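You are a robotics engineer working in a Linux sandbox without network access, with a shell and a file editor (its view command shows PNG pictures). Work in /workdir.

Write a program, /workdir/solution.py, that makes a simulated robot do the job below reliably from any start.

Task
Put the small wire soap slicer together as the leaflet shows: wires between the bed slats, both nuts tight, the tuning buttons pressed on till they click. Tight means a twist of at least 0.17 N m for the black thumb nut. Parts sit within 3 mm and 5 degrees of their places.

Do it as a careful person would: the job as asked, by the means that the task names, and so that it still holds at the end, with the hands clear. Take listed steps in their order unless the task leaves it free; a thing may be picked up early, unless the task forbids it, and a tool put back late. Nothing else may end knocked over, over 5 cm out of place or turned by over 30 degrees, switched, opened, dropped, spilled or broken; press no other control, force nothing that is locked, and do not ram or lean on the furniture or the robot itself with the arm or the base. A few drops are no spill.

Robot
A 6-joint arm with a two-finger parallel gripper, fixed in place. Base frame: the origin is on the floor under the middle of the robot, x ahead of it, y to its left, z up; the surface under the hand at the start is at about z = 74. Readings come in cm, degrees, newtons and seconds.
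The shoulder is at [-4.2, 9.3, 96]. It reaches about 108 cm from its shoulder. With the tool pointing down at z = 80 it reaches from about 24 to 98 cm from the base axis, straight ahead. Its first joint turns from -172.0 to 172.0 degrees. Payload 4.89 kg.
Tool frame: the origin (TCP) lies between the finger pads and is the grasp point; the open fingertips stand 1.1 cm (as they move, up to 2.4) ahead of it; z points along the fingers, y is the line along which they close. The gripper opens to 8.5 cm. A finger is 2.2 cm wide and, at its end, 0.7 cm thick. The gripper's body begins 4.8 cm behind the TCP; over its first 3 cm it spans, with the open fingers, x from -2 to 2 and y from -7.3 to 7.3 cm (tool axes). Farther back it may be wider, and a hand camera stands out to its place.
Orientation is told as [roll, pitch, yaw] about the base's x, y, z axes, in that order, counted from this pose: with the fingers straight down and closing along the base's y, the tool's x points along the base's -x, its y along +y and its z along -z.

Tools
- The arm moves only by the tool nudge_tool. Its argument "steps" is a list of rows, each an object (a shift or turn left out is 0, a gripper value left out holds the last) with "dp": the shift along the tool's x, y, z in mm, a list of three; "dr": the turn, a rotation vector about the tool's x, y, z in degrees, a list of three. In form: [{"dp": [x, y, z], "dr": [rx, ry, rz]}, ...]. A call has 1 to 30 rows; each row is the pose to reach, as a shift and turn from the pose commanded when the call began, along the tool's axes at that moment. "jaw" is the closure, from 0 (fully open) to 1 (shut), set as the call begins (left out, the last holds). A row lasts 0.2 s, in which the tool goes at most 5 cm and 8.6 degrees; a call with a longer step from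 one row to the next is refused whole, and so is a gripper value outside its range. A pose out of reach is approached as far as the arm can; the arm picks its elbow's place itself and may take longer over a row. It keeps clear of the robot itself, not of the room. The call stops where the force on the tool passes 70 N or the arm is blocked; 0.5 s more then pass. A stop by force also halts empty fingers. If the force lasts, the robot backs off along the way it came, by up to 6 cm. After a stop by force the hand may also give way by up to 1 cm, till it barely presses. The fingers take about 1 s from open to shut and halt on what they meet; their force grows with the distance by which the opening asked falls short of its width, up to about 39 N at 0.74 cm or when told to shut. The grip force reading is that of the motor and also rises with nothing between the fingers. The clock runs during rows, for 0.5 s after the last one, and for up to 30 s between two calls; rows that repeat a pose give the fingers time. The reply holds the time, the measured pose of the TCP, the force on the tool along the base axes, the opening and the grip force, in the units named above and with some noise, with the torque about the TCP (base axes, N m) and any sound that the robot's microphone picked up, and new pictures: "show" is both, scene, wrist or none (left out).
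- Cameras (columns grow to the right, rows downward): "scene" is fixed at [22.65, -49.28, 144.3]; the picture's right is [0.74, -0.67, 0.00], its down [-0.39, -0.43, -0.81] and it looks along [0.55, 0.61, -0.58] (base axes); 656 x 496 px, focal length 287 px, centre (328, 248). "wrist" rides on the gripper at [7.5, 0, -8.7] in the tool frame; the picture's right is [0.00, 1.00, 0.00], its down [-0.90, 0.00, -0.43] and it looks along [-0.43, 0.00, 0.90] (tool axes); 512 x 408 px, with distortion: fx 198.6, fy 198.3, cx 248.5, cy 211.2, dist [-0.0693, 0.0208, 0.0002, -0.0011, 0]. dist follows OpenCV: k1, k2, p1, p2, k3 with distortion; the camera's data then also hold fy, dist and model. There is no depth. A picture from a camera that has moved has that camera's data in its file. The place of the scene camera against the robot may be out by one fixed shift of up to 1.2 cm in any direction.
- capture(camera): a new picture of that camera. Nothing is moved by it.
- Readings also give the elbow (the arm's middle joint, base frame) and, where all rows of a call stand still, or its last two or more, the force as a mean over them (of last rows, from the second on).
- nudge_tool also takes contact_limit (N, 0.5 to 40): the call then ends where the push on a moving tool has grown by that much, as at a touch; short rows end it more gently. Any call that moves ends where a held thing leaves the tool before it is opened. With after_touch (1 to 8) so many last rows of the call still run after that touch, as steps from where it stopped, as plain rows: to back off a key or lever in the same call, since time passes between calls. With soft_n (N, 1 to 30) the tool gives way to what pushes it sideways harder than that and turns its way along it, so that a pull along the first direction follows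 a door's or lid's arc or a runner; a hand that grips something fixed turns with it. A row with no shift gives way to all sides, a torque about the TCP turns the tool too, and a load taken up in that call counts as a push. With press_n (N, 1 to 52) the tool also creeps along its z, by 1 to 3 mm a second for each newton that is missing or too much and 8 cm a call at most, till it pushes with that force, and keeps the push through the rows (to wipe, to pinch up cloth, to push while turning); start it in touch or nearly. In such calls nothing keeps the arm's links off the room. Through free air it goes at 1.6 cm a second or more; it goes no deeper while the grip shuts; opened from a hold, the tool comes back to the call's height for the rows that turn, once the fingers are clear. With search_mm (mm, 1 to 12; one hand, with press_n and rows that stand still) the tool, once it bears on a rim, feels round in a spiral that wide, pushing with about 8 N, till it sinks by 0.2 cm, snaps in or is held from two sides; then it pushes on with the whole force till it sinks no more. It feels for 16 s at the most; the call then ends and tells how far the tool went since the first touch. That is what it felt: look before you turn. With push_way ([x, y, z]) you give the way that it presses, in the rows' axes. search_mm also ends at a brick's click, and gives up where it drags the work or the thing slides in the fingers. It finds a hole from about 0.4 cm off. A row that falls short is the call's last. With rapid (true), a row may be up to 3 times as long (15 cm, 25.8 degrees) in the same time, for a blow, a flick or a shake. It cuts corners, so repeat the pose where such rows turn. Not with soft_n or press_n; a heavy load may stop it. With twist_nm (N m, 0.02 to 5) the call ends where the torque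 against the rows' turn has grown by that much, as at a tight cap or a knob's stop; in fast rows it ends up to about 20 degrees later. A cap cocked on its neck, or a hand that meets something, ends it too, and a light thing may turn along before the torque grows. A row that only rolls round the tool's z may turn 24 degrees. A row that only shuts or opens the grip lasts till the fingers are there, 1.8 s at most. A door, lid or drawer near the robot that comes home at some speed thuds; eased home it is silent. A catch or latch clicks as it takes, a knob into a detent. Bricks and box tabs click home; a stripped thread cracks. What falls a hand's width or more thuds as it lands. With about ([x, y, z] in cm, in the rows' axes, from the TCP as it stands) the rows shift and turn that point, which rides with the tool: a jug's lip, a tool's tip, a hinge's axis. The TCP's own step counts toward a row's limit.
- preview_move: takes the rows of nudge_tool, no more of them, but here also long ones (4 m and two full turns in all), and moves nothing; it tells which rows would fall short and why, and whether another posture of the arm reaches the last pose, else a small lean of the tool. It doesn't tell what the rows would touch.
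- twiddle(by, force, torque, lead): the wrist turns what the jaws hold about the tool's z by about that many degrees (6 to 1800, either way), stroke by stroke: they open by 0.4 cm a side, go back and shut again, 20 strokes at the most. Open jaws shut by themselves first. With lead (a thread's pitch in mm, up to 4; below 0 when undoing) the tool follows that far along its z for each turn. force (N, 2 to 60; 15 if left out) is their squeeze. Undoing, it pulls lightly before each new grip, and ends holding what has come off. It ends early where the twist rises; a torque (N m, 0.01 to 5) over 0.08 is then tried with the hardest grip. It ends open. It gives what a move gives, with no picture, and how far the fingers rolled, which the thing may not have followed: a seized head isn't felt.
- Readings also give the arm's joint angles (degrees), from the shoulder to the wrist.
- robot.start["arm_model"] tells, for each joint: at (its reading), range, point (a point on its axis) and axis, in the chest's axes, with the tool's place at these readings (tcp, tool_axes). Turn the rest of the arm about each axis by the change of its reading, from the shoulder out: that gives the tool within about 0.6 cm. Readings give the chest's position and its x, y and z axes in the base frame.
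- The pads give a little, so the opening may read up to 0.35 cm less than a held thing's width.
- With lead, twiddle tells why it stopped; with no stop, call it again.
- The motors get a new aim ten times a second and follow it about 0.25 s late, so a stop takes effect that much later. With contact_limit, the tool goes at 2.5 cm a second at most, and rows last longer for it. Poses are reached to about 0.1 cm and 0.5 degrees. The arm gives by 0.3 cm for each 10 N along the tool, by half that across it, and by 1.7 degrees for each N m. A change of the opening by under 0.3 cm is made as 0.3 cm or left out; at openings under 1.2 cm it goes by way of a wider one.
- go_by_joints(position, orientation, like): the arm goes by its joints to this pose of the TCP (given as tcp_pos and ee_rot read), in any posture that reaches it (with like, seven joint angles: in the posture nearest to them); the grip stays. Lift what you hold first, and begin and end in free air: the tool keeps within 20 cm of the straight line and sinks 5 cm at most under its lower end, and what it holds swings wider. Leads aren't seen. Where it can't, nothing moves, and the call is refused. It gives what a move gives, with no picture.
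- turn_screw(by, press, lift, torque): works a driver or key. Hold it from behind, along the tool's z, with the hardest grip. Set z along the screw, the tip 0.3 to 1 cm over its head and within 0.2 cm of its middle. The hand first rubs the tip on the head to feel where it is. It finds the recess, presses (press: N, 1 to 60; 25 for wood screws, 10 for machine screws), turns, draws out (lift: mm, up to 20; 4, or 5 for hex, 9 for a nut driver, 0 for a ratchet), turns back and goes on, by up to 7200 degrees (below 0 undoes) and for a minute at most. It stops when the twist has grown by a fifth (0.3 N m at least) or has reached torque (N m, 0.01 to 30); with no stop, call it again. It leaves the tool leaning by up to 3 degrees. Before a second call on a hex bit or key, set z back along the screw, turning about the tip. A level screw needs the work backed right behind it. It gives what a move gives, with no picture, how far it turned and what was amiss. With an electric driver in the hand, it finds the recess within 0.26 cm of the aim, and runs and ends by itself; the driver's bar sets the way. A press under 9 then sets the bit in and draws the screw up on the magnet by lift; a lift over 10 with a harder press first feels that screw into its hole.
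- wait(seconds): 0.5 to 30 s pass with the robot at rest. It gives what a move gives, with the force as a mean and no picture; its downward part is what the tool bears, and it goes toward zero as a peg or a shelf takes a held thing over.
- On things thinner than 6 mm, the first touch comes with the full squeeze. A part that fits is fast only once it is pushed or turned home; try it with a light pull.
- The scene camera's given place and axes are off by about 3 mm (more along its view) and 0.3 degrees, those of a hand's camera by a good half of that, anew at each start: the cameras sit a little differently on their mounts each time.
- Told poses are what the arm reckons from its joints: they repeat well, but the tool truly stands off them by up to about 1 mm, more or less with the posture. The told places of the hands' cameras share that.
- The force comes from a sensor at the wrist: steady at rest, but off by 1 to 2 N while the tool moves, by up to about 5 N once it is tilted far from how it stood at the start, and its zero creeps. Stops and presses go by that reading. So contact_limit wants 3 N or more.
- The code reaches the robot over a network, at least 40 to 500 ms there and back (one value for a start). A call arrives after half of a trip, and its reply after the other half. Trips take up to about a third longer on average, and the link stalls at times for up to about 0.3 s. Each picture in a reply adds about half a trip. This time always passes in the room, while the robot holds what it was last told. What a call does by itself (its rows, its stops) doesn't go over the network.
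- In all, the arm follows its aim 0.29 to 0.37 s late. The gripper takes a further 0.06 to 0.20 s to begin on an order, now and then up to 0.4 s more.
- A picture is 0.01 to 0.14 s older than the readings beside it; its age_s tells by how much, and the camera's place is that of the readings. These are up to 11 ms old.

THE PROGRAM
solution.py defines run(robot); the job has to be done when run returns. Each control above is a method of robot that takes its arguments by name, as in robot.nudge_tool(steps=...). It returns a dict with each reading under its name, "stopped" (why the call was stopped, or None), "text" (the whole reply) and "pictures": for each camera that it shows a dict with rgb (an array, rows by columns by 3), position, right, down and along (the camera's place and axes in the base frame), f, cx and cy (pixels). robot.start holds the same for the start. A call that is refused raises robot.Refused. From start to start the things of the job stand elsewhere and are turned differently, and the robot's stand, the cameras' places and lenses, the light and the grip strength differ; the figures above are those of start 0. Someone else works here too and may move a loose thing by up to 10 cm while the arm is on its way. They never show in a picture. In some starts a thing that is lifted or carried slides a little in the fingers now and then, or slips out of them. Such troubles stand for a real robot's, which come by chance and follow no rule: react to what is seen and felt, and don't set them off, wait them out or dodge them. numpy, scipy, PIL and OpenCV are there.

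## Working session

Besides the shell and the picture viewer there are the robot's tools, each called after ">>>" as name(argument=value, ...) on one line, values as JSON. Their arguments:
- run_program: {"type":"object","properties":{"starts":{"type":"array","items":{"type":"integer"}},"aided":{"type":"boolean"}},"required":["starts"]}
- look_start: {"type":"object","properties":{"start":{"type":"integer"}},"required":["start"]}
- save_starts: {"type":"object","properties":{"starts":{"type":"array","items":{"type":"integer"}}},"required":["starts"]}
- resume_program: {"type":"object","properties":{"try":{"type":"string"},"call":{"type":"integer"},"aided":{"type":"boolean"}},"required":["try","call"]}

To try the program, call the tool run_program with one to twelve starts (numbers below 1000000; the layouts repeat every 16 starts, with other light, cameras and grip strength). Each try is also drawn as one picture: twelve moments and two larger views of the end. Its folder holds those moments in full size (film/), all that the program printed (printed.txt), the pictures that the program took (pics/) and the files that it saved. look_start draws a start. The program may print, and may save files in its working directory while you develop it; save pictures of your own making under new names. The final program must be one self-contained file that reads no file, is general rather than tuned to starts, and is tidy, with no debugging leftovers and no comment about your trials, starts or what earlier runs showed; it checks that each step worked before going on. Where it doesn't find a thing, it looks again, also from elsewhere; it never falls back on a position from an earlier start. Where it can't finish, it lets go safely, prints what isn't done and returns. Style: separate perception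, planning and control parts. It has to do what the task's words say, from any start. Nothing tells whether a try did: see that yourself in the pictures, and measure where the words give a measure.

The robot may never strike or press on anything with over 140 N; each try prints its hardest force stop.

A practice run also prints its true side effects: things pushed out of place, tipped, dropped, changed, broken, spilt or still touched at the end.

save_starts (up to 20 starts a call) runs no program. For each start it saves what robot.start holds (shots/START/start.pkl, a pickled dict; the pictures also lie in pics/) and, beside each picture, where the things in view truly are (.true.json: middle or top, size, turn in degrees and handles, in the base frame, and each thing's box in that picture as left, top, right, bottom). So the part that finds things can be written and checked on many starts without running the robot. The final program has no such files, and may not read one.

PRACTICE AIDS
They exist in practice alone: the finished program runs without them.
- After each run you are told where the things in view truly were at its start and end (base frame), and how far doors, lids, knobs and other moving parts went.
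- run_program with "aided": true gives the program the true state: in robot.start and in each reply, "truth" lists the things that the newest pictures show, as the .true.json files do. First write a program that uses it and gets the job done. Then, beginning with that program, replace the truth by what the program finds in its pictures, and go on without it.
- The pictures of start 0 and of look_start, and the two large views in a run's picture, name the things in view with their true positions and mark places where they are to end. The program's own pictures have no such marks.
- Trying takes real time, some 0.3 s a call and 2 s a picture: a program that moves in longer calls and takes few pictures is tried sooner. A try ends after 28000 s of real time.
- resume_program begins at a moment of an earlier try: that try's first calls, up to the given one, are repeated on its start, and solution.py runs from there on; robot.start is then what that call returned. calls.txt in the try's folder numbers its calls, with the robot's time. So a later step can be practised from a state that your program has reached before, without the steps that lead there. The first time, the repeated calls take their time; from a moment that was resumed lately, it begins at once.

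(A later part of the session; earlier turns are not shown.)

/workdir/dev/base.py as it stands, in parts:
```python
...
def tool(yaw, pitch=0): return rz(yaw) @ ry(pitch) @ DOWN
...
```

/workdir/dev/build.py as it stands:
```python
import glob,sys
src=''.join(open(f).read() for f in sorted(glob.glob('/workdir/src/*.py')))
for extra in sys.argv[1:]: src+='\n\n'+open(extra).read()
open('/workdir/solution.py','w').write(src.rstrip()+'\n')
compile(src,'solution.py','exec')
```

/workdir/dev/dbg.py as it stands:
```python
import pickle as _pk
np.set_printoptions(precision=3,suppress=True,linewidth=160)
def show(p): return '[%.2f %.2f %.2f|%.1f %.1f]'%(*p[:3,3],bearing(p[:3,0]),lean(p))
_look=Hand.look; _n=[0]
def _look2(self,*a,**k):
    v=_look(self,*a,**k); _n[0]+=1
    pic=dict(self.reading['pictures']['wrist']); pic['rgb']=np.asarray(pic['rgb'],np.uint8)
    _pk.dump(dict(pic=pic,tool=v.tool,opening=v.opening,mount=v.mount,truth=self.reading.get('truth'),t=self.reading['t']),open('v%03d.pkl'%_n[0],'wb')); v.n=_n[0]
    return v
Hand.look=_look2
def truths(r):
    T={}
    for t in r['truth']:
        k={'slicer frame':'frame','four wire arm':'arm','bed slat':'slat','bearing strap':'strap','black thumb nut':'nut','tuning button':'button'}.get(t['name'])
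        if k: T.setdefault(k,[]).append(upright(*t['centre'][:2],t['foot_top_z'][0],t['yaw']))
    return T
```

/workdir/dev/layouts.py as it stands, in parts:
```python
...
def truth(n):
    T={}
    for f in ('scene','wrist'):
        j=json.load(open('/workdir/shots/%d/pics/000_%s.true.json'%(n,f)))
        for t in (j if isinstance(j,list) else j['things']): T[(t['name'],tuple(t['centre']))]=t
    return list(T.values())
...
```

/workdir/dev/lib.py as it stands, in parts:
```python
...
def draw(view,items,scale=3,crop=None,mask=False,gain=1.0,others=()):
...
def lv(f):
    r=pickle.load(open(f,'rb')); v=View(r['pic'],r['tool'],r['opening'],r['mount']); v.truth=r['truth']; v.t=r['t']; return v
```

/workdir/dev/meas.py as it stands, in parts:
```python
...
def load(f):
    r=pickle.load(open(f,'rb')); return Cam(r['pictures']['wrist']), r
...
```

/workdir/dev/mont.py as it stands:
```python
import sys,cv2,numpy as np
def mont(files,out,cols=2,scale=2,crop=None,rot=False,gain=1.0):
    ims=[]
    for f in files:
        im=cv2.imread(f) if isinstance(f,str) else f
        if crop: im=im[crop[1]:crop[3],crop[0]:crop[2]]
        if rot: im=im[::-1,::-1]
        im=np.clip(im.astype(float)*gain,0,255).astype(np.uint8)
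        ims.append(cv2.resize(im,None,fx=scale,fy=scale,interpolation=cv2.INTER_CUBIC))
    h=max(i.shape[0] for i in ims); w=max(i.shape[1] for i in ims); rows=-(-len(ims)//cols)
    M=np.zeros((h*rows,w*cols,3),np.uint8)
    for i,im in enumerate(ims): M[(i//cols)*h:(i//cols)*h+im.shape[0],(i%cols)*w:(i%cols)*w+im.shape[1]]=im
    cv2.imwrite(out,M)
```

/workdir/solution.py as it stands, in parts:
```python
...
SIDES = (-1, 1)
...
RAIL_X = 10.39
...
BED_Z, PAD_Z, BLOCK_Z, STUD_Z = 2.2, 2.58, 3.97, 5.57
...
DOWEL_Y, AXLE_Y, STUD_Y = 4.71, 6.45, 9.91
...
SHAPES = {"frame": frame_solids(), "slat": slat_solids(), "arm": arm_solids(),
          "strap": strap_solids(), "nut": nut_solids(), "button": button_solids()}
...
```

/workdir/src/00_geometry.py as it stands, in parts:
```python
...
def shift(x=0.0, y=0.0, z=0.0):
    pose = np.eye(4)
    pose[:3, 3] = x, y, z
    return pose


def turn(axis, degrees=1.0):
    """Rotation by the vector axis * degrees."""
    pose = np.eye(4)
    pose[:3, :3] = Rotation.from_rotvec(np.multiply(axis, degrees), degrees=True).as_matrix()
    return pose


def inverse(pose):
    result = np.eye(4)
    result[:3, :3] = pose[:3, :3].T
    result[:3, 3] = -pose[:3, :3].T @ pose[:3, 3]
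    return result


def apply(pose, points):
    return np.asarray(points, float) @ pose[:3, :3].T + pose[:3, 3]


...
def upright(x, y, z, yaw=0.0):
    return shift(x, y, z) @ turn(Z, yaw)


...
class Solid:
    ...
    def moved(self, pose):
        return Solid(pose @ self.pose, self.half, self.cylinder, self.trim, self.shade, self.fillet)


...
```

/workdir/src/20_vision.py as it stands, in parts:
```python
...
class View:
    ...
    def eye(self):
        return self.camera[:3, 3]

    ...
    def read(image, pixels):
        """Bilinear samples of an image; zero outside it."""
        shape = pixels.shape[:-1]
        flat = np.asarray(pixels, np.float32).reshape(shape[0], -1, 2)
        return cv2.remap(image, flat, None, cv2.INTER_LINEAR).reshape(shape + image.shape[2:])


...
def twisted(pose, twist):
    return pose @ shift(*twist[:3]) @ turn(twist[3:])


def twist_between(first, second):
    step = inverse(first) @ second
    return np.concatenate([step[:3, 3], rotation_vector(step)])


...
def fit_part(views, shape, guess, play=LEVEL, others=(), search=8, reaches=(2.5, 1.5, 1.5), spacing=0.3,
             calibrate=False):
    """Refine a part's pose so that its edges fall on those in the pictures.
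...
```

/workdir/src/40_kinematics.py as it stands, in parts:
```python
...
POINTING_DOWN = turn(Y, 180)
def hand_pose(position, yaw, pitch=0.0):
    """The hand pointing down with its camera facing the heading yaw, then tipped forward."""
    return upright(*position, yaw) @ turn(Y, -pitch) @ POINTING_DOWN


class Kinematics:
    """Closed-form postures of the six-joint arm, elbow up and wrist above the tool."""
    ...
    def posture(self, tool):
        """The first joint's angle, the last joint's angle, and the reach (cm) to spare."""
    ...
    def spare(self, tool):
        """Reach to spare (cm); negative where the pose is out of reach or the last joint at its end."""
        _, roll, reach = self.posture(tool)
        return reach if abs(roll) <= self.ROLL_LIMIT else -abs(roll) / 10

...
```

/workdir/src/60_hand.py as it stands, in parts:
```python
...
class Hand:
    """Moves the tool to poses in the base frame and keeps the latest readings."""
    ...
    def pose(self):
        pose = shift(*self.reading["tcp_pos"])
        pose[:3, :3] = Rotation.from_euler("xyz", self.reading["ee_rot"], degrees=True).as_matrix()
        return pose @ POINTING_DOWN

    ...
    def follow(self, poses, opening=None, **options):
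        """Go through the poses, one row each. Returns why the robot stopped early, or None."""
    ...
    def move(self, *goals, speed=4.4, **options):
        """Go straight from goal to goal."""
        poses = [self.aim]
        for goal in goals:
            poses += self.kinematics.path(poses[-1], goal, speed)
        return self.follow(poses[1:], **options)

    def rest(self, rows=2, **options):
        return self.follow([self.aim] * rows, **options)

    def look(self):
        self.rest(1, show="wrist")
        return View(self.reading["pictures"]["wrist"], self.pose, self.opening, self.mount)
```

View /workdir/pics/a.png

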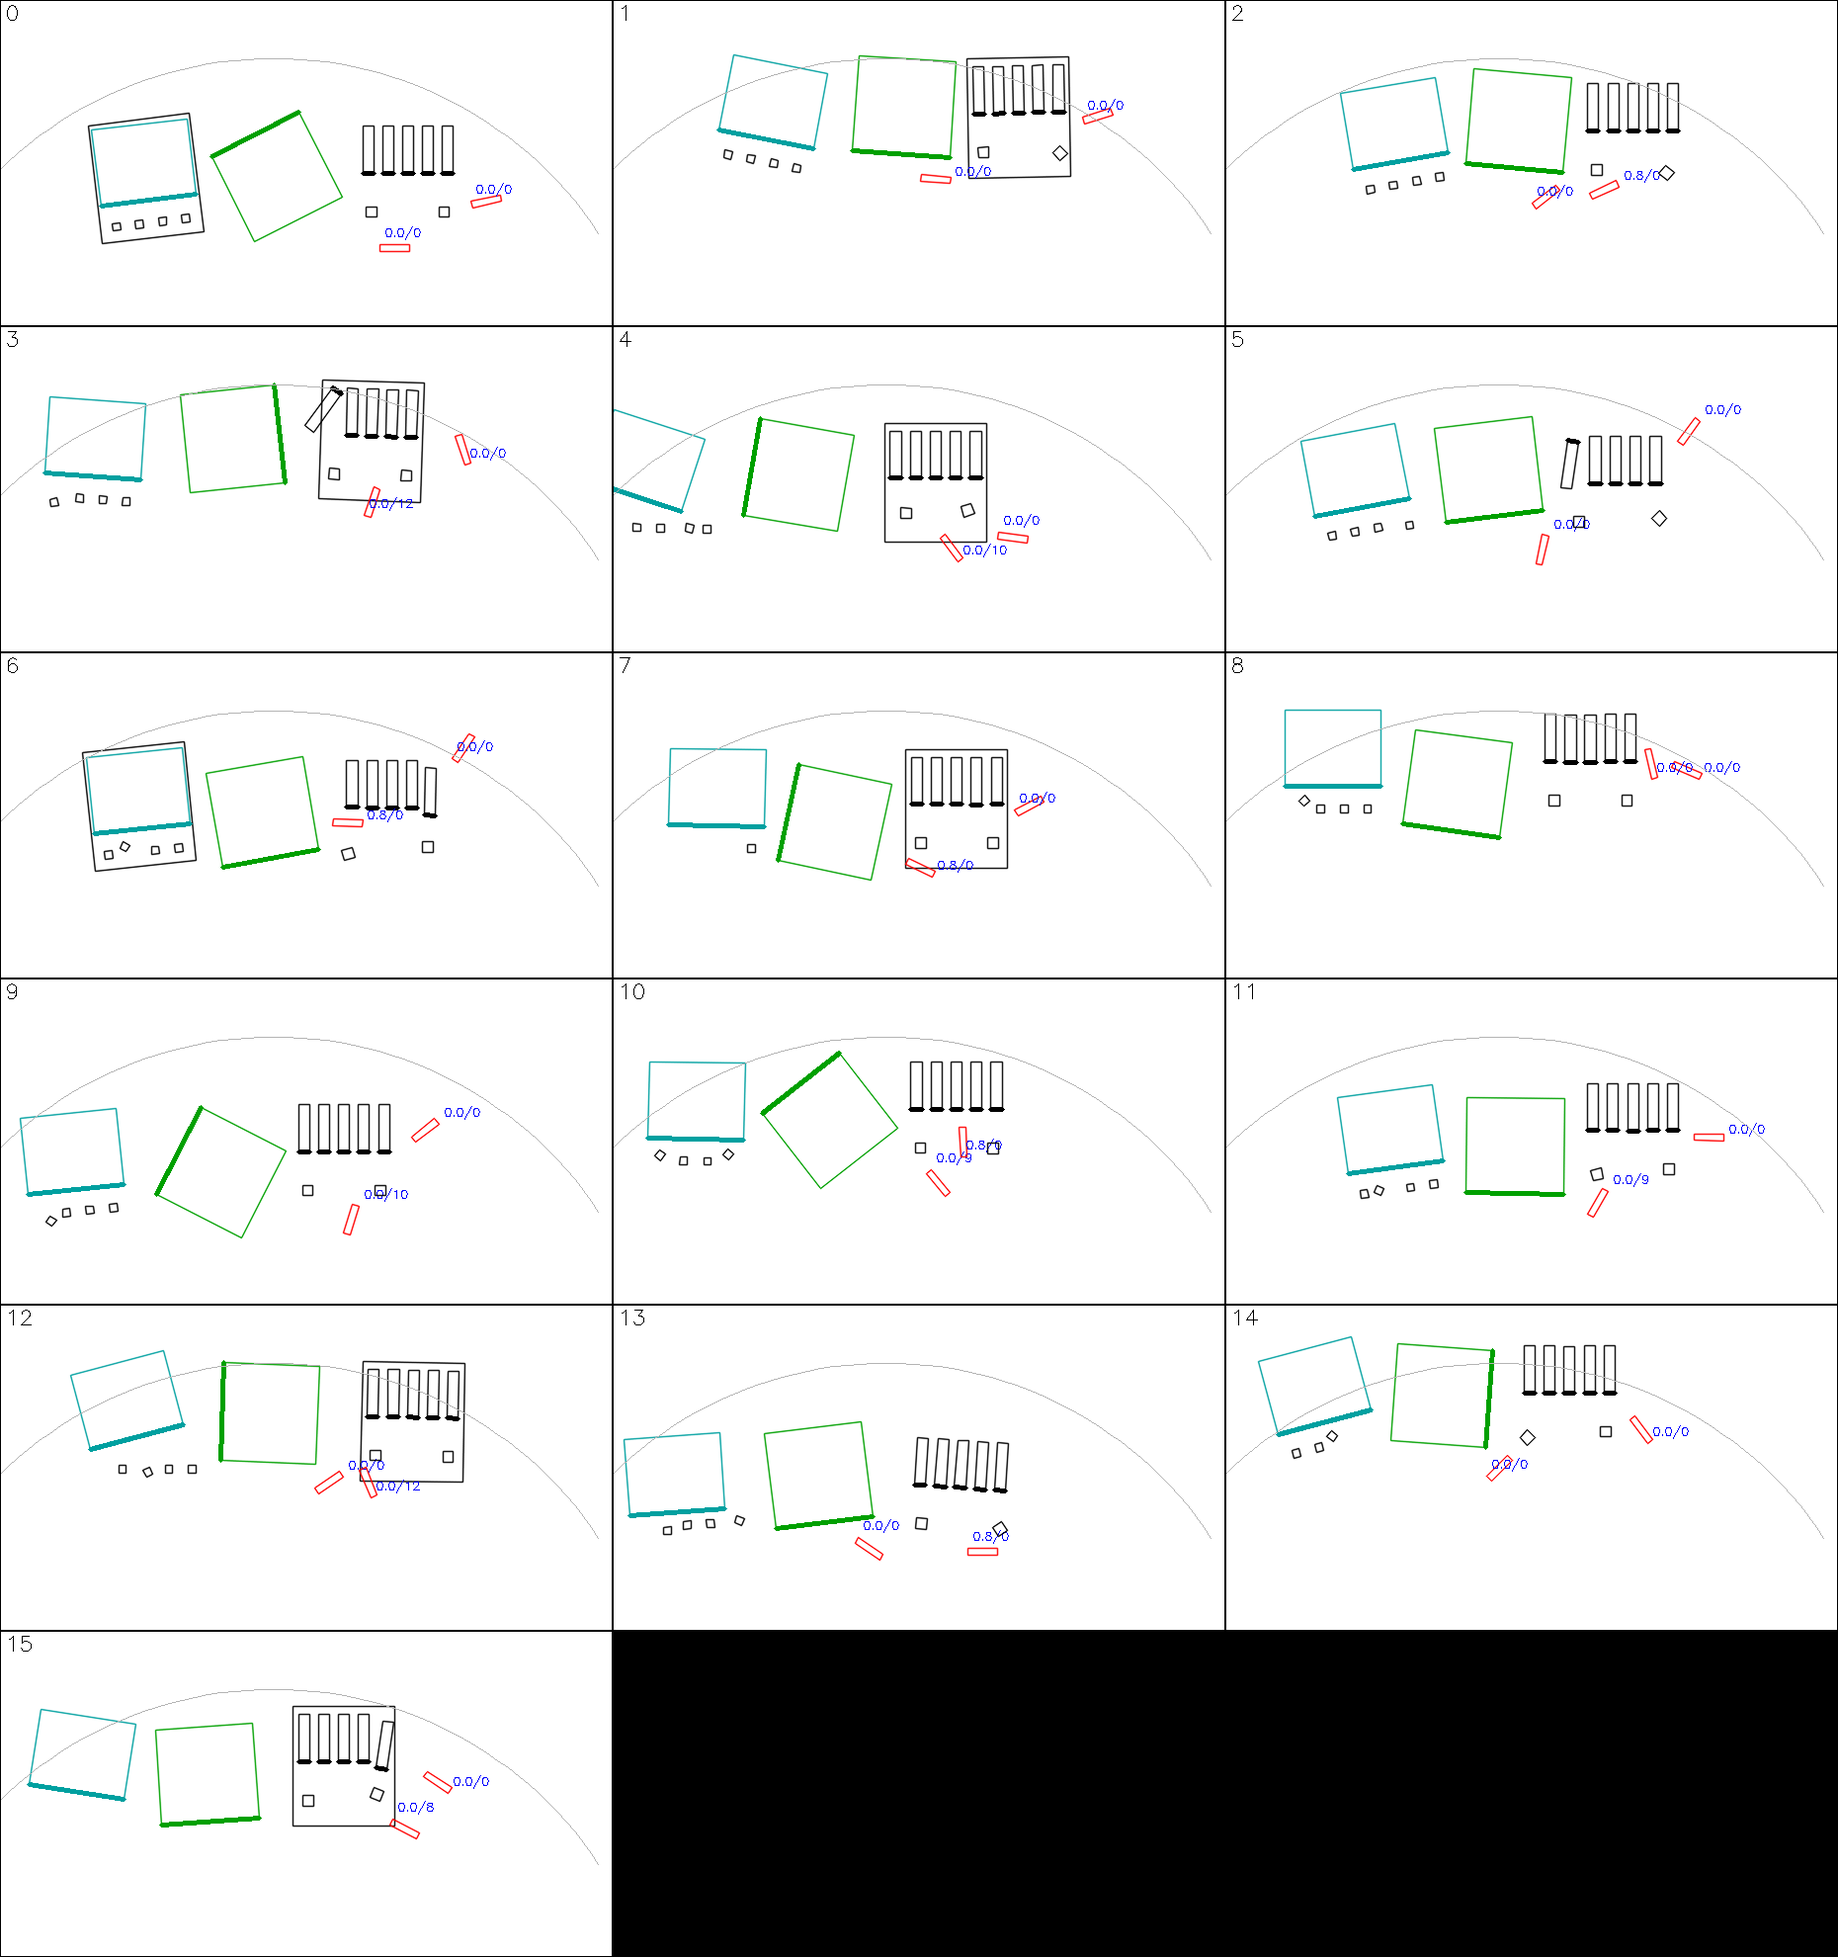

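```bash
cd /workdir && cat > /tmp/t.py <<'E'
__name__='x'
exec(open('/workdir/dev/layouts.py').read())
for n in range(16):
    st=pickle.load(open('shots/%d/start.pkl'%n,'rb')); K=Kinematics(st); T=truth(n)
    P={}
    for t in T: P.setdefault(t['name'],[]).append(upright(*t['centre'][:2],t['foot_top_z'][0],t['yaw']))
    F=P['slicer frame'][0]
    sp=lambda p:K.posture(hand_pose(p,0))[2]
    print(n,K.base.round(1),'nut',[round(sp(apply(F,(s*10.4,9.9,8.5))),1) for s in SIDES],'btn %.1f'%min(sp(apply(F,(s*4.3,-9.8,9))) for s in SIDES),'slat %.1f'%min(sp(apply(F,(s*5.7,-6.5,8))) for s in SIDES),
      'armpick %.1f'%sp(apply(P['four wire arm'][0],(0,0,12.4))),'+12: %.1f'%sp(apply(P['four wire arm'][0],(0,0,22.4))),'armplace %.1f'%sp(apply(F,(0,-1.7,20))),'slatpick %.1f'%min(sp(apply(S,(0,-5.2,4))) for S in P['bed slat']),'strap %.1f'%min(sp(apply(S,(0,0,2.6))) for S in P['bearing strap']), 'btnpick %.1f'%min([sp(apply(S,(0,0,2.6))) for S in P.get('tuning button',[])]+[99]))
E
python /tmp/t.py
```

```text
0 [ 6.  0. 96.] nut [np.float64(29.5), np.float64(18.4)] btn 16.9 slat 19.3 armpick 16.8 +12: 13.7 armplace 22.8 slatpick 15.0 strap 15.4 btnpick 24.8
1 [ 6.  0. 96.] nut [np.float64(0.2), np.float64(0.5)] btn 20.4 slat 17.2 armpick 5.0 +12: 2.4 armplace 9.9 slatpick 2.6 strap -0.6 btnpick 13.7
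2 [ 6.  0. 96.] nut [np.float64(3.5), np.float64(4.0)] btn 23.7 slat 20.5 armpick 10.3 +12: 7.5 armplace 13.1 slatpick 6.4 strap 26.6 btnpick 24.4
3 [ 6. -0. 96.] nut [np.float64(21.4), np.float64(0.8)] btn 7.1 slat 6.1 armpick 1.2 +12: -1.3 armplace 9.2 slatpick 0.6 strap 3.5 btnpick 9.9
4 [ 6.  0. 96.] nut [np.float64(12.0), np.float64(27.7)] btn 9.6 slat 10.2 armpick -1.9 +12: -4.3 armplace 14.5 slatpick 18.9 strap 22.3 btnpick 9.7
5 [ 6.  0. 96.] nut [np.float64(10.0), np.float64(8.3)] btn 28.7 slat 25.4 armpick 11.4 +12: 8.6 armplace 18.3 slatpick 12.0 strap -0.3 btnpick 23.9
6 [ 6.  0. 96.] nut [np.float64(14.2), np.float64(11.7)] btn 25.9 slat 28.8 armpick 11.1 +12: 8.3 armplace 21.9 slatpick 15.1 strap -2.3 btnpick 22.7
7 [ 6.  0. 96.] nut [np.float64(17.8), np.float64(21.4)] btn 16.7 slat 17.1 armpick 7.0 +12: 4.3 armplace 21.0 slatpick 17.2 strap 15.0 btnpick 25.1
8 [ 6. -0. 96.] nut [np.float64(3.6), np.float64(8.5)] btn 24.2 slat 20.8 armpick -0.9 +12: -3.4 armplace 15.0 slatpick 6.0 strap 2.6 btnpick 8.1
9 [ 6.  0. 96.] nut [np.float64(27.0), np.float64(14.6)] btn 20.8 slat 22.1 armpick 10.4 +12: 7.6 armplace 25.9 slatpick 21.9 strap 13.8 btnpick 21.1
10 [ 6.  0. 96.] nut [np.float64(21.0), np.float64(27.6)] btn 7.6 slat 10.0 armpick 2.0 +12: -0.5 armplace 14.0 slatpick 12.5 strap 22.7 btnpick 9.0
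11 [ 6.  0. 96.] nut [np.float64(15.0), np.float64(14.2)] btn 24.4 slat 27.6 armpick 16.1 +12: 13.0 armplace 23.6 slatpick 10.7 strap 7.9 btnpick 26.1
12 [ 6.  0. 96.] nut [np.float64(1.0), np.float64(21.8)] btn 6.2 slat 5.4 armpick 0.8 +12: -1.7 armplace 8.8 slatpick 2.2 strap 24.9 btnpick 16.6
13 [ 6.  0. 96.] nut [np.float64(12.7), np.float64(14.7)] btn 25.2 slat 28.2 armpick 8.4 +12: 5.7 armplace 22.6 slatpick 24.4 strap 14.9 btnpick 18.9
14 [ 6.  0. 96.] nut [np.float64(13.3), np.float64(-6.3)] btn 3.6 slat 2.0 armpick -5.8 +12: -8.1 armplace 4.2 slatpick 2.9 strap 8.9 btnpick 7.1
15 [ 6. -0. 96.] nut [np.float64(6.2), np.float64(8.8)] btn 26.8 slat 23.4 armpick 2.1 +12: -0.4 armplace 16.7 slatpick 13.9 strap 12.3 btnpick 99.0
```

```bash
cd /workdir && python - <<'E'
s=open('src/60_hand.py').read()
s=s.replace('''    def rest(self''','''    def jump(self, goal):
        """Go by the joints to a pose nearby, after which the commanded pose is known exactly."""
        angles = Rotation.from_matrix((goal @ POINTING_DOWN)[:3, :3]).as_euler("xyz", degrees=True)
        self.reading = self.robot.go_by_joints(position=goal[:3, 3].tolist(), orientation=angles.tolist(),
                                               like=list(self.reading["joint angles"]))
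        self.aim = goal

    def rest(self''')
open('src/60_hand.py','w').write(s)
E
cat >> dev/dbg.py <<'E'
def resumed(robot,n):
    st=_pk.load(open('/workdir/shots/%d/start.pkl'%(n%16),'rb'))
    print('keys',list(robot.start))
    robot.start.setdefault('arm_model',st['arm_model']); return st
E
cat > dev/e4.py <<'E'
def run(robot):
    print(list(robot.start))
    h=Hand(robot); K=h.kinematics; print(K.base,K.upper,K.hand)
    F=upright(55.685,44.097,74.0,-46.2); h.mount=twisted(np.eye(4),np.array([-0.007,0.09,0.196,-0.152,-0.104,-0.122]))
    def err(tag): print(tag,'e',twist_between(h.aim,h.pose).round(2),'F',h.force,h.reading['wrist_torque'],'w',h.opening,'t',h.reading['t'])
    fs=[s.moved(F) for s in SHAPES['frame']]+[s.moved(F@shift(0,-1.7,2.6)) for s in SHAPES['arm']]
    err('0'); h.jump(hand_pose(h.pose[:3,3]+(0,0,3),-46)); err('jump'); print(h.reading['text'][:300])
    for side,S in ((1,upright(89.4,13.3,74,44)),(-1,upright(60,20.9,74.55,104)@turn(X,-9))):
        G=hand_pose((0,2.0,2.55),90)
        if K.spare(S@G)<0: S=S@turn(Z,180)
        up=lambda p:shift(0,0,97-p[2,3])@p
        h.move(up(h.aim),up(S@G),opening=3.0); h.move(shift(0,0,9)@S@G@shift(-4,0,0)); v1=h.look(); h.move(shift(0,0,4)@S@G); v=h.look()
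        f=fit_part([v1,v],SHAPES['strap'],S,play=(1,1,.5,10,1,10)); print('strap',show(f.pose),f.support); S=f.pose
        h.move(S@shift(0,0,2)@G,S@G,speed=1.5); h.rest(5,opening=0); err('shut'); inhand=inverse(h.pose)@S
        seat=F@shift(side*RAIL_X,7.3,BLOCK_Z); g=seat@inverse(inhand)
        h.move(up(h.aim),up(g),shift(0,0,2.6)@g); err('hover'); v=h.look()
        f=fit_part([v],SHAPES['strap'],v.tool@inhand,play=(.05,.3,.1,2,.3,.3),others=fs); print('inhand',twist_between(v.tool@inhand,f.pose).round(2),f.support,f.count); inhand=inverse(v.tool)@f.pose
        f=fit_part([v],SHAPES['frame'],F,others=fs[len(SHAPES['frame']):]+[s.moved(v.tool@inhand) for s in SHAPES['strap']]); print('frame',twist_between(F,f.pose),f.support,f.count)
        g=seat@inverse(inhand)
        st=h.follow([shift(0,0,2.4-.25*k)@g for k in range(0,12)],contact_limit=6); print('rel',twist_between(seat,h.pose@inhand).round(2),h.force)
        h.rest(3,opening=2.4); h.move(shift(0,0,5)@h.aim); h.jump(shift(0,0,1)@h.aim); err('jump'); h.look()
    N=upright(64.6,25.7,74.8,-46); G=hand_pose((0,0,2.7),90)
    h.move(up(h.aim),up(N@G),opening=4.0); h.move(shift(0,0,4)@N@G); v=h.look(); f=fit_part([v],SHAPES['nut'],N); print('nut',show(f.pose),f.support); N=upright(*f.pose[:3,3],-46)
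    h.move(N@G,speed=1.5); h.rest(5,opening=0); err('shut'); inhand=inverse(h.pose)@N
    seat=F@shift(RAIL_X,STUD_Y,STUD_Z)@turn(Z,0); g=seat@inverse(inhand)
    h.move(up(h.aim),up(g),shift(0,0,1.5)@g); v=h.look()
    f=fit_part([v],SHAPES['nut'],v.tool@inhand,play=(.2,.2,.1,2,.3,.3),others=fs); print('inhand',twist_between(v.tool@inhand,f.pose).round(2),f.support,f.count); inhand=inverse(v.tool)@f.pose
    g=seat@shift(0,0,-.0)@inverse(inhand)
    st=h.follow([shift(0,0,1.2-.2*k)@g for k in range(0,11)],contact_limit=4); print('rel',twist_between(seat,h.pose@inhand).round(2),h.force,h.reading['text'][:400]); h.look()
    print(repr(h.reading['joint angles']))
E
python dev/build.py dev/dbg.py dev/e4.py
```

```text
(no output)
```

>>> resume_program(try="012_start11", call=75, aided=true)

```text
start 11: the program crashed; ended at 224 s after 38 calls; force stops 0; side effects: wc nut on the floor; picture: runs/013_start11/film.png
truly, at the start (base frame, cm): slicer frame middle [55.8, 44.1, 76.8], turned -46.0 degrees; four wire arm middle [37.7, 67.7, 81.0], turned -37.0 degrees; bed slat middle [75.2, 37.6, 76.7], turned -45.0 degrees; bed slat middle [78.5, 34.3, 76.7], turned -45.0 degrees; bed slat middle [81.8, 30.9, 76.7], turned -45.0 degrees; bed slat middle [85.2, 27.6, 76.7], turned -45.0 degrees; bed slat middle [88.5, 24.3, 76.7], turned -45.0 degrees; bearing strap middle [89.4, 13.3, 74.4], turned 44.0 degrees; bearing strap middle [60.0, 20.9, 75.0], turned 104.0 degrees; tuning button middle [22.6, 61.2, 75.5], turned -37.0 degrees; tuning button middle [25.7, 59.4, 75.5], turned -161.0 degrees; tuning button middle [31.4, 54.6, 75.5], turned -37.0 degrees; tuning button middle [35.8, 51.3, 75.5], turned -37.0 degrees; black thumb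 nut middle [64.6, 25.7, 75.5], turned 148.0 degrees; black thumb nut middle [77.5, 14.6, 75.5], turned -45.0 degrees
truly, at the end (base frame, cm): slicer frame middle [55.8, 44.1, 76.8], turned -46.0 degrees; four wire arm middle [54.5, 42.9, 82.8], turned -46.0 degrees; bed slat middle [50.8, 47.3, 78.1], turned -46.0 degrees; bed slat middle [52.8, 45.2, 78.1], turned -46.0 degrees; bed slat middle [54.8, 43.2, 78.1], turned -47.0 degrees; bed slat middle [56.7, 41.1, 78.1], turned -46.0 degrees; bed slat middle [58.7, 39.0, 78.1], turned -46.0 degrees; bearing strap middle [68.3, 41.6, 78.4], turned -46.0 degrees; bearing strap middle [53.8, 56.7, 78.4], turned 133.0 degrees; tuning button middle [35.8, 51.3, 75.5], turned -37.0 degrees; black thumb nut middle [77.5, 14.6, 75.5], turned -45.0 degrees; slicer parts board middle [77.1, 26.2, 74.4], turned -45.0 degrees; soap slicer leaflet middle [75.2, 70.8, 87.3], turned -46.0 degrees
, 89.9, 75.6]
elbow: [19.38, 8.5, 135.39]
chest position: [-0.01, 0.01, 96.0]
chest axes: [[1.0, 0.0
strap [89.36 13.27 74.06|43.7 1.0] 0.9767306911495117
shut e [-0.01  0.01  0.03 -0.1  -0.01 -0.21] F [ 0.21 -0.02  0.34] [0.02, 0.09, 0.01] w 1.6 t 167.3
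hover e [ 0.   -0.06  0.04 -0.2  -0.29  0.01] F [0.2 0.3 0. ] [-0.06, 0.04, 0.01] w 1.6 t 173.0
inhand [-0.07 -0.15  0.02  1.4  -0.03  0.12] 0.9308425909835208 76
frame [-0.028 -0.019  0.001  0.     0.     0.032] 0.5441568694260364 214
rel [ 0.05  0.01  0.05 -0.11 -0.04  0.11] [0.3 0.1 0.5]
jump e [ 0.03  0.01  0.01 -0.    0.   -0.  ] F [ 0.  -0.3  0. ] [0.03, 0.04, -0.01] w 2.42 t 181.8
strap [60.04 20.90 74.61|-76.4 6.8] 0.9680851063829787
shut e [ 0.01 -0.01 -0.01  0.19 -0.07  0.19] F [0.02 0.13 0.3 ] [-0.05, 0.09, 0.02] w 1.64 t 195.2
hover e [-0.01  0.02  0.01  0.01 -0.03  0.01] F [ 0.1 -0.1 -0.1] [0.0, 0.02, 0.0] w 1.64 t 200.2
inhand [-0.01  0.    0.    0.95  0.02 -0.18] 0.9835951168491863 80
frame [ 0.003 -0.003  0.008  0.009 -0.01  -0.101] 0.48862834581952597 204
rel [-0.04  0.02  0.05  0.28  0.11 -0.19] [0.2 0.1 0. ]
jump e [ 0.01  0.01  0.03  0.    0.   -0.  ] F [-0.1  0.1  0. ] [-0.03, 0.0, -0.02] w 2.42 t 208.8
nut [64.59 25.74 74.80|-46.0 0.0] 0.7609507598029246
shut e [ 0.01 -0.03  0.03 -0.1  -0.1  -0.2 ] F [-0.18 -0.14  0.36] [0.0, -0.04, 0.01] w 2.42 t 220.2
inhand [ 0.02  0.15  0.01 -0.05  0.   -0.  ] 0.5 4
Traceback (most recent call last):
  File "solution.py", line 796, in run
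    st=h.follow([shift(0,0,1.2-.2*k)@g for k in range(0,11)],contact_limit=4); print('rel',twist_between(seat,h.pose@inhand).round(2),h.force,h.reading['text'][:400]); h.look()
  File "solution.py", line 710, in follow
    self.reading = self.robot.nudge_tool(
                   ~~~~~~~~~~~~~~~~~~~~~^
Refused: row 1 steps farther than a row can; nothing moved
```

```bash
cd /workdir && head -c 1500 runs/013_start11/printed.txt; cat runs/013_start11/calls.txt | tail -40 | tr '\n' ';'; cat > /tmp/t.py <<'E'
exec(open('/workdir/dev/lib.py').read())
ims=[draw(lv('runs/013_start11/v%03d.pkl'%k),[],scale=1) for k in range(1,11)]
mont(ims[1:],'pics/a.png',3,1.3)
E
python /tmp/t.py
```

```text
['stopped', 'text', 't', 'tcp_pos', 'ee_rot', 'ft_force', 'mean force', 'wrist_torque', 'width', 'grasp_force', 'joint angles', 'elbow', "joints allow a turn about the tool's z of", 'chest position', 'chest axes', 'truth', 'pictures', 'arm_model']
[ 5.99  0.01 96.  ] 42.502299002325586 24.203027167693715
0 e [0. 0. 0. 0. 0. 0.] F [ 0.05 -0.13 -0.29] [-0.03, -0.01, -0.02] w 4.06 t 149.6
jump e [-0.01 -0.01 -0.01 -0.1   0.1   0.  ] F [-0.1 -0.1 -0.2] [0.0, 0.01, -0.03] w 4.06 t 150.7
t: 150.7
tcp_pos: [54.33, 42.97, 99.37]
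ee_rot: [0.1, 0.1, -46.0]
ft_force: [-0.1, -0.1, -0.2]
wrist_torque: [0.0, 0.01, -0.03]
width: 4.06
grasp_force: 0.0
joint angles: [29.7, 21.9, 0.0, 85.7, 107.7, 89.9, 75.6]
elbow: [19.38, 8.5, 135.39]
chest position: [-0.01, 0.01, 96.0]
chest axes: [[1.0, 0.0
strap [89.36 13.27 74.06|43.7 1.0] 0.9767306911495117
shut e [-0.01  0.01  0.03 -0.1  -0.01 -0.21] F [ 0.21 -0.02  0.34] [0.02, 0.09, 0.01] w 1.6 t 167.3
hover e [ 0.   -0.06  0.04 -0.2  -0.29  0.01] F [0.2 0.3 0. ] [-0.06, 0.04, 0.01] w 1.6 t 173.0
inhand [-0.07 -0.15  0.02  1.4  -0.03  0.12] 0.9308425909835208 76
frame [-0.028 -0.019  0.001  0.     0.     0.032] 0.5441568694260364 214
rel [ 0.05  0.01  0.05 -0.11 -0.04  0.11] [0.3 0.1 0.5]
jump e [ 0.03  0.01  0.01 -0.    0.   -0.  ] F [ 0.  -0.3  0. ] [0.03, 0.04, -0.01] w 2.42 t 181.8
strap [60.04 20.90 74.61|-76.4 6.8] 0.9680851063829787
shut e [ 0.01 -0.01 -0.01  0.19 -0.07  0.19] F [0.02 0.13 0.3 ] [-0.05, 0.09, 0.02] w 1.64 t 195.2
hover e [-0.073 147.2 s nudge_tool;74 148.6 s nudge_tool;75 149.6 s nudge_tool;76 150.7 s go_by_joints;77 156.0 s nudge_tool;78 158.0 s nudge_tool;79 159.6 s nudge_tool;80 160.6 s nudge_tool;81 162.0 s nudge_tool;82 163.0 s nudge_tool;83 165.1 s nudge_tool;84 167.3 s nudge_tool;85 173.0 s nudge_tool;86 174.0 s nudge_tool;87 177.5 s nudge_tool;88 179.3 s nudge_tool;89 180.7 s nudge_tool;90 181.8 s go_by_joints;91 182.8 s nudge_tool;92 185.8 s nudge_tool;93 187.5 s nudge_tool;94 188.5 s nudge_tool;95 189.9 s nudge_tool;96 190.9 s nudge_tool;97 193.0 s nudge_tool;98 195.2 s nudge_tool;99 200.2 s nudge_tool;100 201.2 s nudge_tool;101 204.8 s nudge_tool;102 206.4 s nudge_tool;103 207.8 s nudge_tool;104 208.8 s go_by_joints;105 209.8 s nudge_tool;106 213.3 s nudge_tool;107 215.2 s nudge_tool;108 216.1 s nudge_tool;109 217.8 s nudge_tool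;110 220.2 s nudge_tool;111 223.1 s nudge_tool;112 224.1 s nudge_tool;
```

View /workdir/pics/a.png

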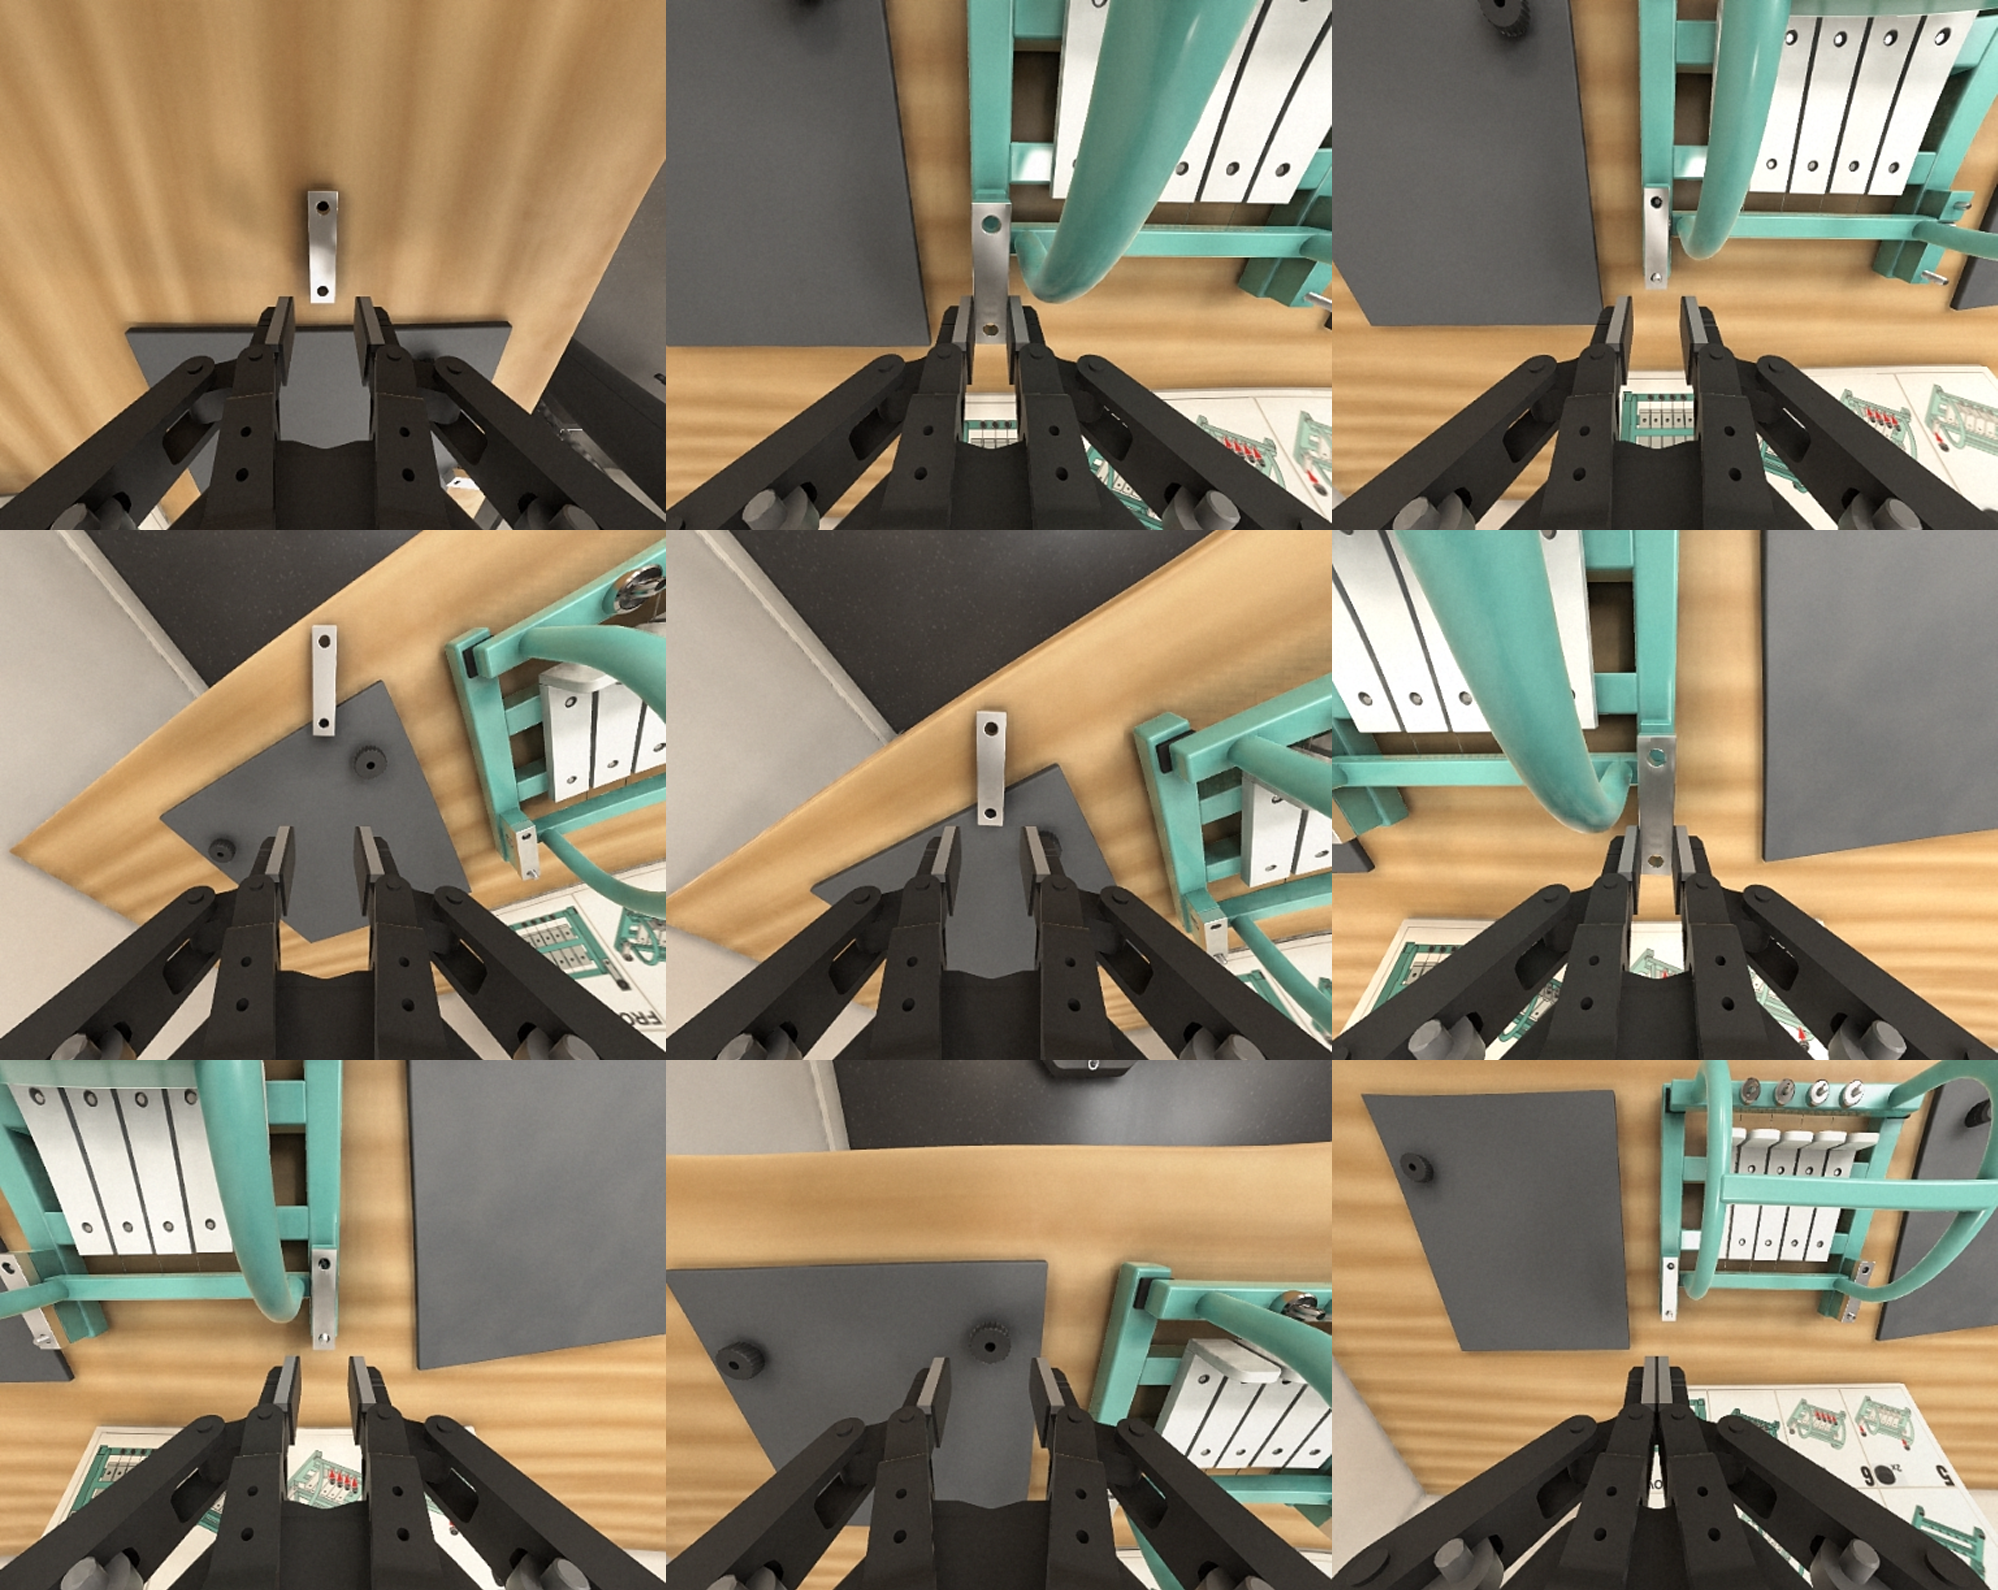

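```bash
cd /workdir && cat > dev/e5.py <<'E'
def run(robot):
    h=Hand(robot); K=h.kinematics
    F=upright(55.685,44.097,74.0,-46.2); h.mount=twisted(np.eye(4),np.array([-0.007,0.09,0.196,-0.152,-0.104,-0.122]))
    def err(tag): print(tag,show(h.pose),'F',h.force,'w',h.opening,h.reading['grasp_force'],'t',h.reading['t'],h.reading['stopped'],[l for l in h.reading['text'].split('\n') if 'sound' in l or 'hear' in l],[k for k in h.reading if k not in robot.start])
    h.look(); err('0')
    up=lambda p:shift(0,0,97-p[2,3])@p
    g=F@shift(RAIL_X,STUD_Y,STUD_Z)@hand_pose((0,0,2.7),90)
    st=h.move(up(h.aim),up(g),shift(0,0,1.5)@g,show='both'); err('m'); print(h.reading['text']); 
    for k in range(3):
        h.look(); print([t for t in h.reading['truth'] if 'nut' in t['name']])
E
python dev/build.py dev/dbg.py dev/e5.py
```

```text
(no output)
```

>>> resume_program(try="013_start11", call=110, aided=true)

```text
start 11: the program ran to its end; ended at 229 s after 5 calls; force stops 0; side effects: wc nut is still touched; picture: runs/014_start11/film.png
truly, at the start (base frame, cm): slicer frame middle [55.8, 44.1, 76.8], turned -46.0 degrees; four wire arm middle [37.7, 67.7, 81.0], turned -37.0 degrees; bed slat middle [75.2, 37.6, 76.7], turned -45.0 degrees; bed slat middle [78.5, 34.3, 76.7], turned -45.0 degrees; bed slat middle [81.8, 30.9, 76.7], turned -45.0 degrees; bed slat middle [85.2, 27.6, 76.7], turned -45.0 degrees; bed slat middle [88.5, 24.3, 76.7], turned -45.0 degrees; bearing strap middle [89.4, 13.3, 74.4], turned 44.0 degrees; bearing strap middle [60.0, 20.9, 75.0], turned 104.0 degrees; tuning button middle [22.6, 61.2, 75.5], turned -37.0 degrees; tuning button middle [25.7, 59.4, 75.5], turned -161.0 degrees; tuning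 button middle [31.4, 54.6, 75.5], turned -37.0 degrees; tuning button middle [35.8, 51.3, 75.5], turned -37.0 degrees; black thumb nut middle [64.6, 25.7, 75.5], turned 148.0 degrees; black thumb nut middle [77.5, 14.6, 75.5], turned -45.0 degrees
truly, at the end (base frame, cm): slicer frame middle [55.8, 44.1, 76.8], turned -46.0 degrees; four wire arm middle [54.5, 42.9, 82.8], turned -46.0 degrees; bed slat middle [50.8, 47.3, 78.1], turned -46.0 degrees; bed slat middle [52.8, 45.2, 78.1], turned -46.0 degrees; bed slat middle [54.8, 43.2, 78.1], turned -47.0 degrees; bed slat middle [56.7, 41.1, 78.1], turned -46.0 degrees; bed slat middle [58.7, 39.0, 78.1], turned -46.0 degrees; bearing strap middle [68.3, 41.6, 78.4], turned -46.0 degrees; bearing strap middle [53.8, 56.7, 78.4], turned 133.0 degrees; tuning button middle [35.8, 51.3, 75.5], turned -37.0 degrees; black thumb nut middle [70.2, 43.5, 81.9], turned 148.0 degrees; black thumb nut middle [77.5, 14.6, 75.5], turned -45.0 degrees; slicer parts board middle [77.1, 26.2, 74.4], turned -45.0 degrees; soap slicer leaflet middle [75.2, 70.8, 87.3], turned -46.0 degrees; wing nut middle [77.0, 38.4, 47.7], turned -45.0 degrees; wing nut middle [81.1, 34.3, 47.7], turned -45.0 degrees
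0 [64.57 25.71 77.47|-135.8 179.9] F [-0.14 -0.12  0.31] w 2.42 21.1 t 221.2 None [] []
m [70.14 43.48 83.81|-136.4 180.0] F [0.3 0.2 0.3] w 2.42 22.2 t 225.3 None [] []
t: 225.3
tcp_pos: [70.14, 43.48, 83.81]
ee_rot: [0.0, 0.0, 43.6]
ft_force: [0.3, 0.2, 0.3]
wrist_torque: [-0.03, 0.03, 0.01]
width: 2.42
grasp_force: 22.2
joint angles: [24.2, 46.9, 0.0, 68.9, 115.7, 90.0, -19.5]
elbow: [33.99, 13.3, 125.09]
joints allow a turn about the tool's z of: [190.0, -150.0]
chest position: [-0.01, 0.01, 96.0]
chest axes: [[1.0, 0.0, 0.0], [0.0, 1.0, 0.0], [0.0, 0.0, 1.0]]
[{'name': 'black thumb nut', 'centre': [70.2, 43.5, 81.9], 'size': [2.5, 2.5, 1.5], 'yaw': 148.0, 'tilt': 0, 'foot_top_z': [81.1, 82.7]}, {'name': 'black thumb nut', 'centre': [77.5, 14.6, 75.5], 'size': [2.5, 2.5, 1.5], 'yaw': -45.0, 'tilt': 0, 'foot_top_z': [74.8, 76.3]}, {'name': 'wing nut', 'centre': [77.0, 38.4, 47.7], 'size': [3.5, 1.5, 1.9], 'yaw': -45.0, 'tilt': 0, 'foot_top_z': [46.8, 48.7]}, {'name': 'wing nut', 'centre': [81.1, 34.3, 47.7], 'size': [3.5, 1.5, 1.9], 'yaw': -45.0, 'tilt': 0, 'foot_top_z': [46.8, 48.7]}]
[{'name': 'black thumb nut', 'centre': [70.2, 43.5, 81.9], 'size': [2.5, 2.5, 1.5], 'yaw': 148.0, 'tilt': 0, 'foot_top_z': [81.1, 82.7]}, {'name': 'black thumb nut', 'centre': [77.5, 14.6, 75.5], 'size': [2.5, 2.5, 1.5], 'yaw': -45.0, 'tilt': 0, 'foot_top_z': [74.8, 76.3]}, {'name': 'wing nut', 'centre': [77.0, 38.4, 47.7], 'size': [3.5, 1.5, 1.9], 'yaw': -45.0, 'tilt': 0, 'foot_top_z': [46.8, 48.7]}, {'name': 'wing nut', 'centre': [81.1, 34.3, 47.7], 'size': [3.5, 1.5, 1.9], 'yaw': -45.0, 'tilt': 0, 'foot_top_z': [46.8, 48.7]}]
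[{'name': 'black thumb nut', 'centre': [70.2, 43.5, 81.9], 'size': [2.5, 2.5, 1.5], 'yaw': 148.0, 'tilt': 0, 'foot_top_z': [81.1, 82.6]}, {'name': 'black thumb nut', 'centre': [77.5, 14.6, 75.5], 'size': [2.5, 2.5, 1.5], 'yaw': -45.0, 'tilt': 0, 'foot_top_z': [74.8, 76.3]}, {'name': 'wing nut', 'centre': [77.0, 38.4, 47.7], 'size': [3.5, 1.5, 1.9], 'yaw': -45.0, 'tilt': 0, 'foot_top_z': [46.8, 48.7]}, {'name': 'wing nut', 'centre': [81.1, 34.3, 47.7], 'size': [3.5, 1.5, 1.9], 'yaw': -45.0, 'tilt': 0, 'foot_top_z': [46.8, 48.7]}]
```

```bash
cd /workdir && ls runs | tail -3 && tail -3 runs/014_start11/calls.txt && cat > dev/e6.py <<'E'
def run(robot):
    h=Hand(robot); K=h.kinematics
    F=upright(55.685,44.097,74.0,-46.2); h.mount=twisted(np.eye(4),np.array([-0.007,0.09,0.196,-0.152,-0.104,-0.122]))
    std=('t','tcp_pos','ee_rot','ft_force','wrist_torque','width','grasp_force','joint angles','elbow','chest','joints allow','mean force')
    def err(tag): print(tag,show(h.pose),'F',h.force,h.reading['wrist_torque'],'w',h.opening,h.reading['grasp_force'],'t',h.reading['t'],'j7',h.reading['joint angles'][-1],[l for l in h.reading['text'].split('\n') if not l.startswith(std)],{k:v for k,v in h.reading.items() if not k.startswith(std+('truth','pictures','text','arm_model'))})
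    fs=[s.moved(F) for s in SHAPES['frame']]+[s.moved(F@shift(0,-1.7,2.6)) for s in SHAPES['arm']]
    h.jump(F@shift(RAIL_X,STUD_Y,STUD_Z+1.5)@hand_pose((0,0,2.7),90))
    inhand=inverse(hand_pose((0,0,2.7),90)); v=h.look()
    f=fit_part([v],SHAPES['nut'],v.tool@inhand,play=(.2,.2,.1,2,.3,.3),others=fs); print('inhand',twist_between(v.tool@inhand,f.pose).round(2),f.support,f.count); inhand=inverse(v.tool)@f.pose
    seat=F@shift(RAIL_X,STUD_Y,STUD_Z); g=seat@inverse(inhand)
    st=h.follow([shift(0,0,1.2-.2*k)@g for k in range(0,11)],contact_limit=4); print('rel',twist_between(seat,h.pose@inhand).round(2)); err('touch'); h.look()
    h.reading=robot.twiddle(by=360,force=15,torque=0.2,lead=1.0); err('tw'); h.aim=h.pose; h.look(); print([t for t in h.reading['truth'] if 'thumb' in t['name']][0])
E
python dev/build.py dev/dbg.py dev/e6.py
```

```text
012_start11
013_start11
014_start11
113 226.4 s nudge_tool
114 227.4 s nudge_tool
115 228.5 s nudge_tool
```

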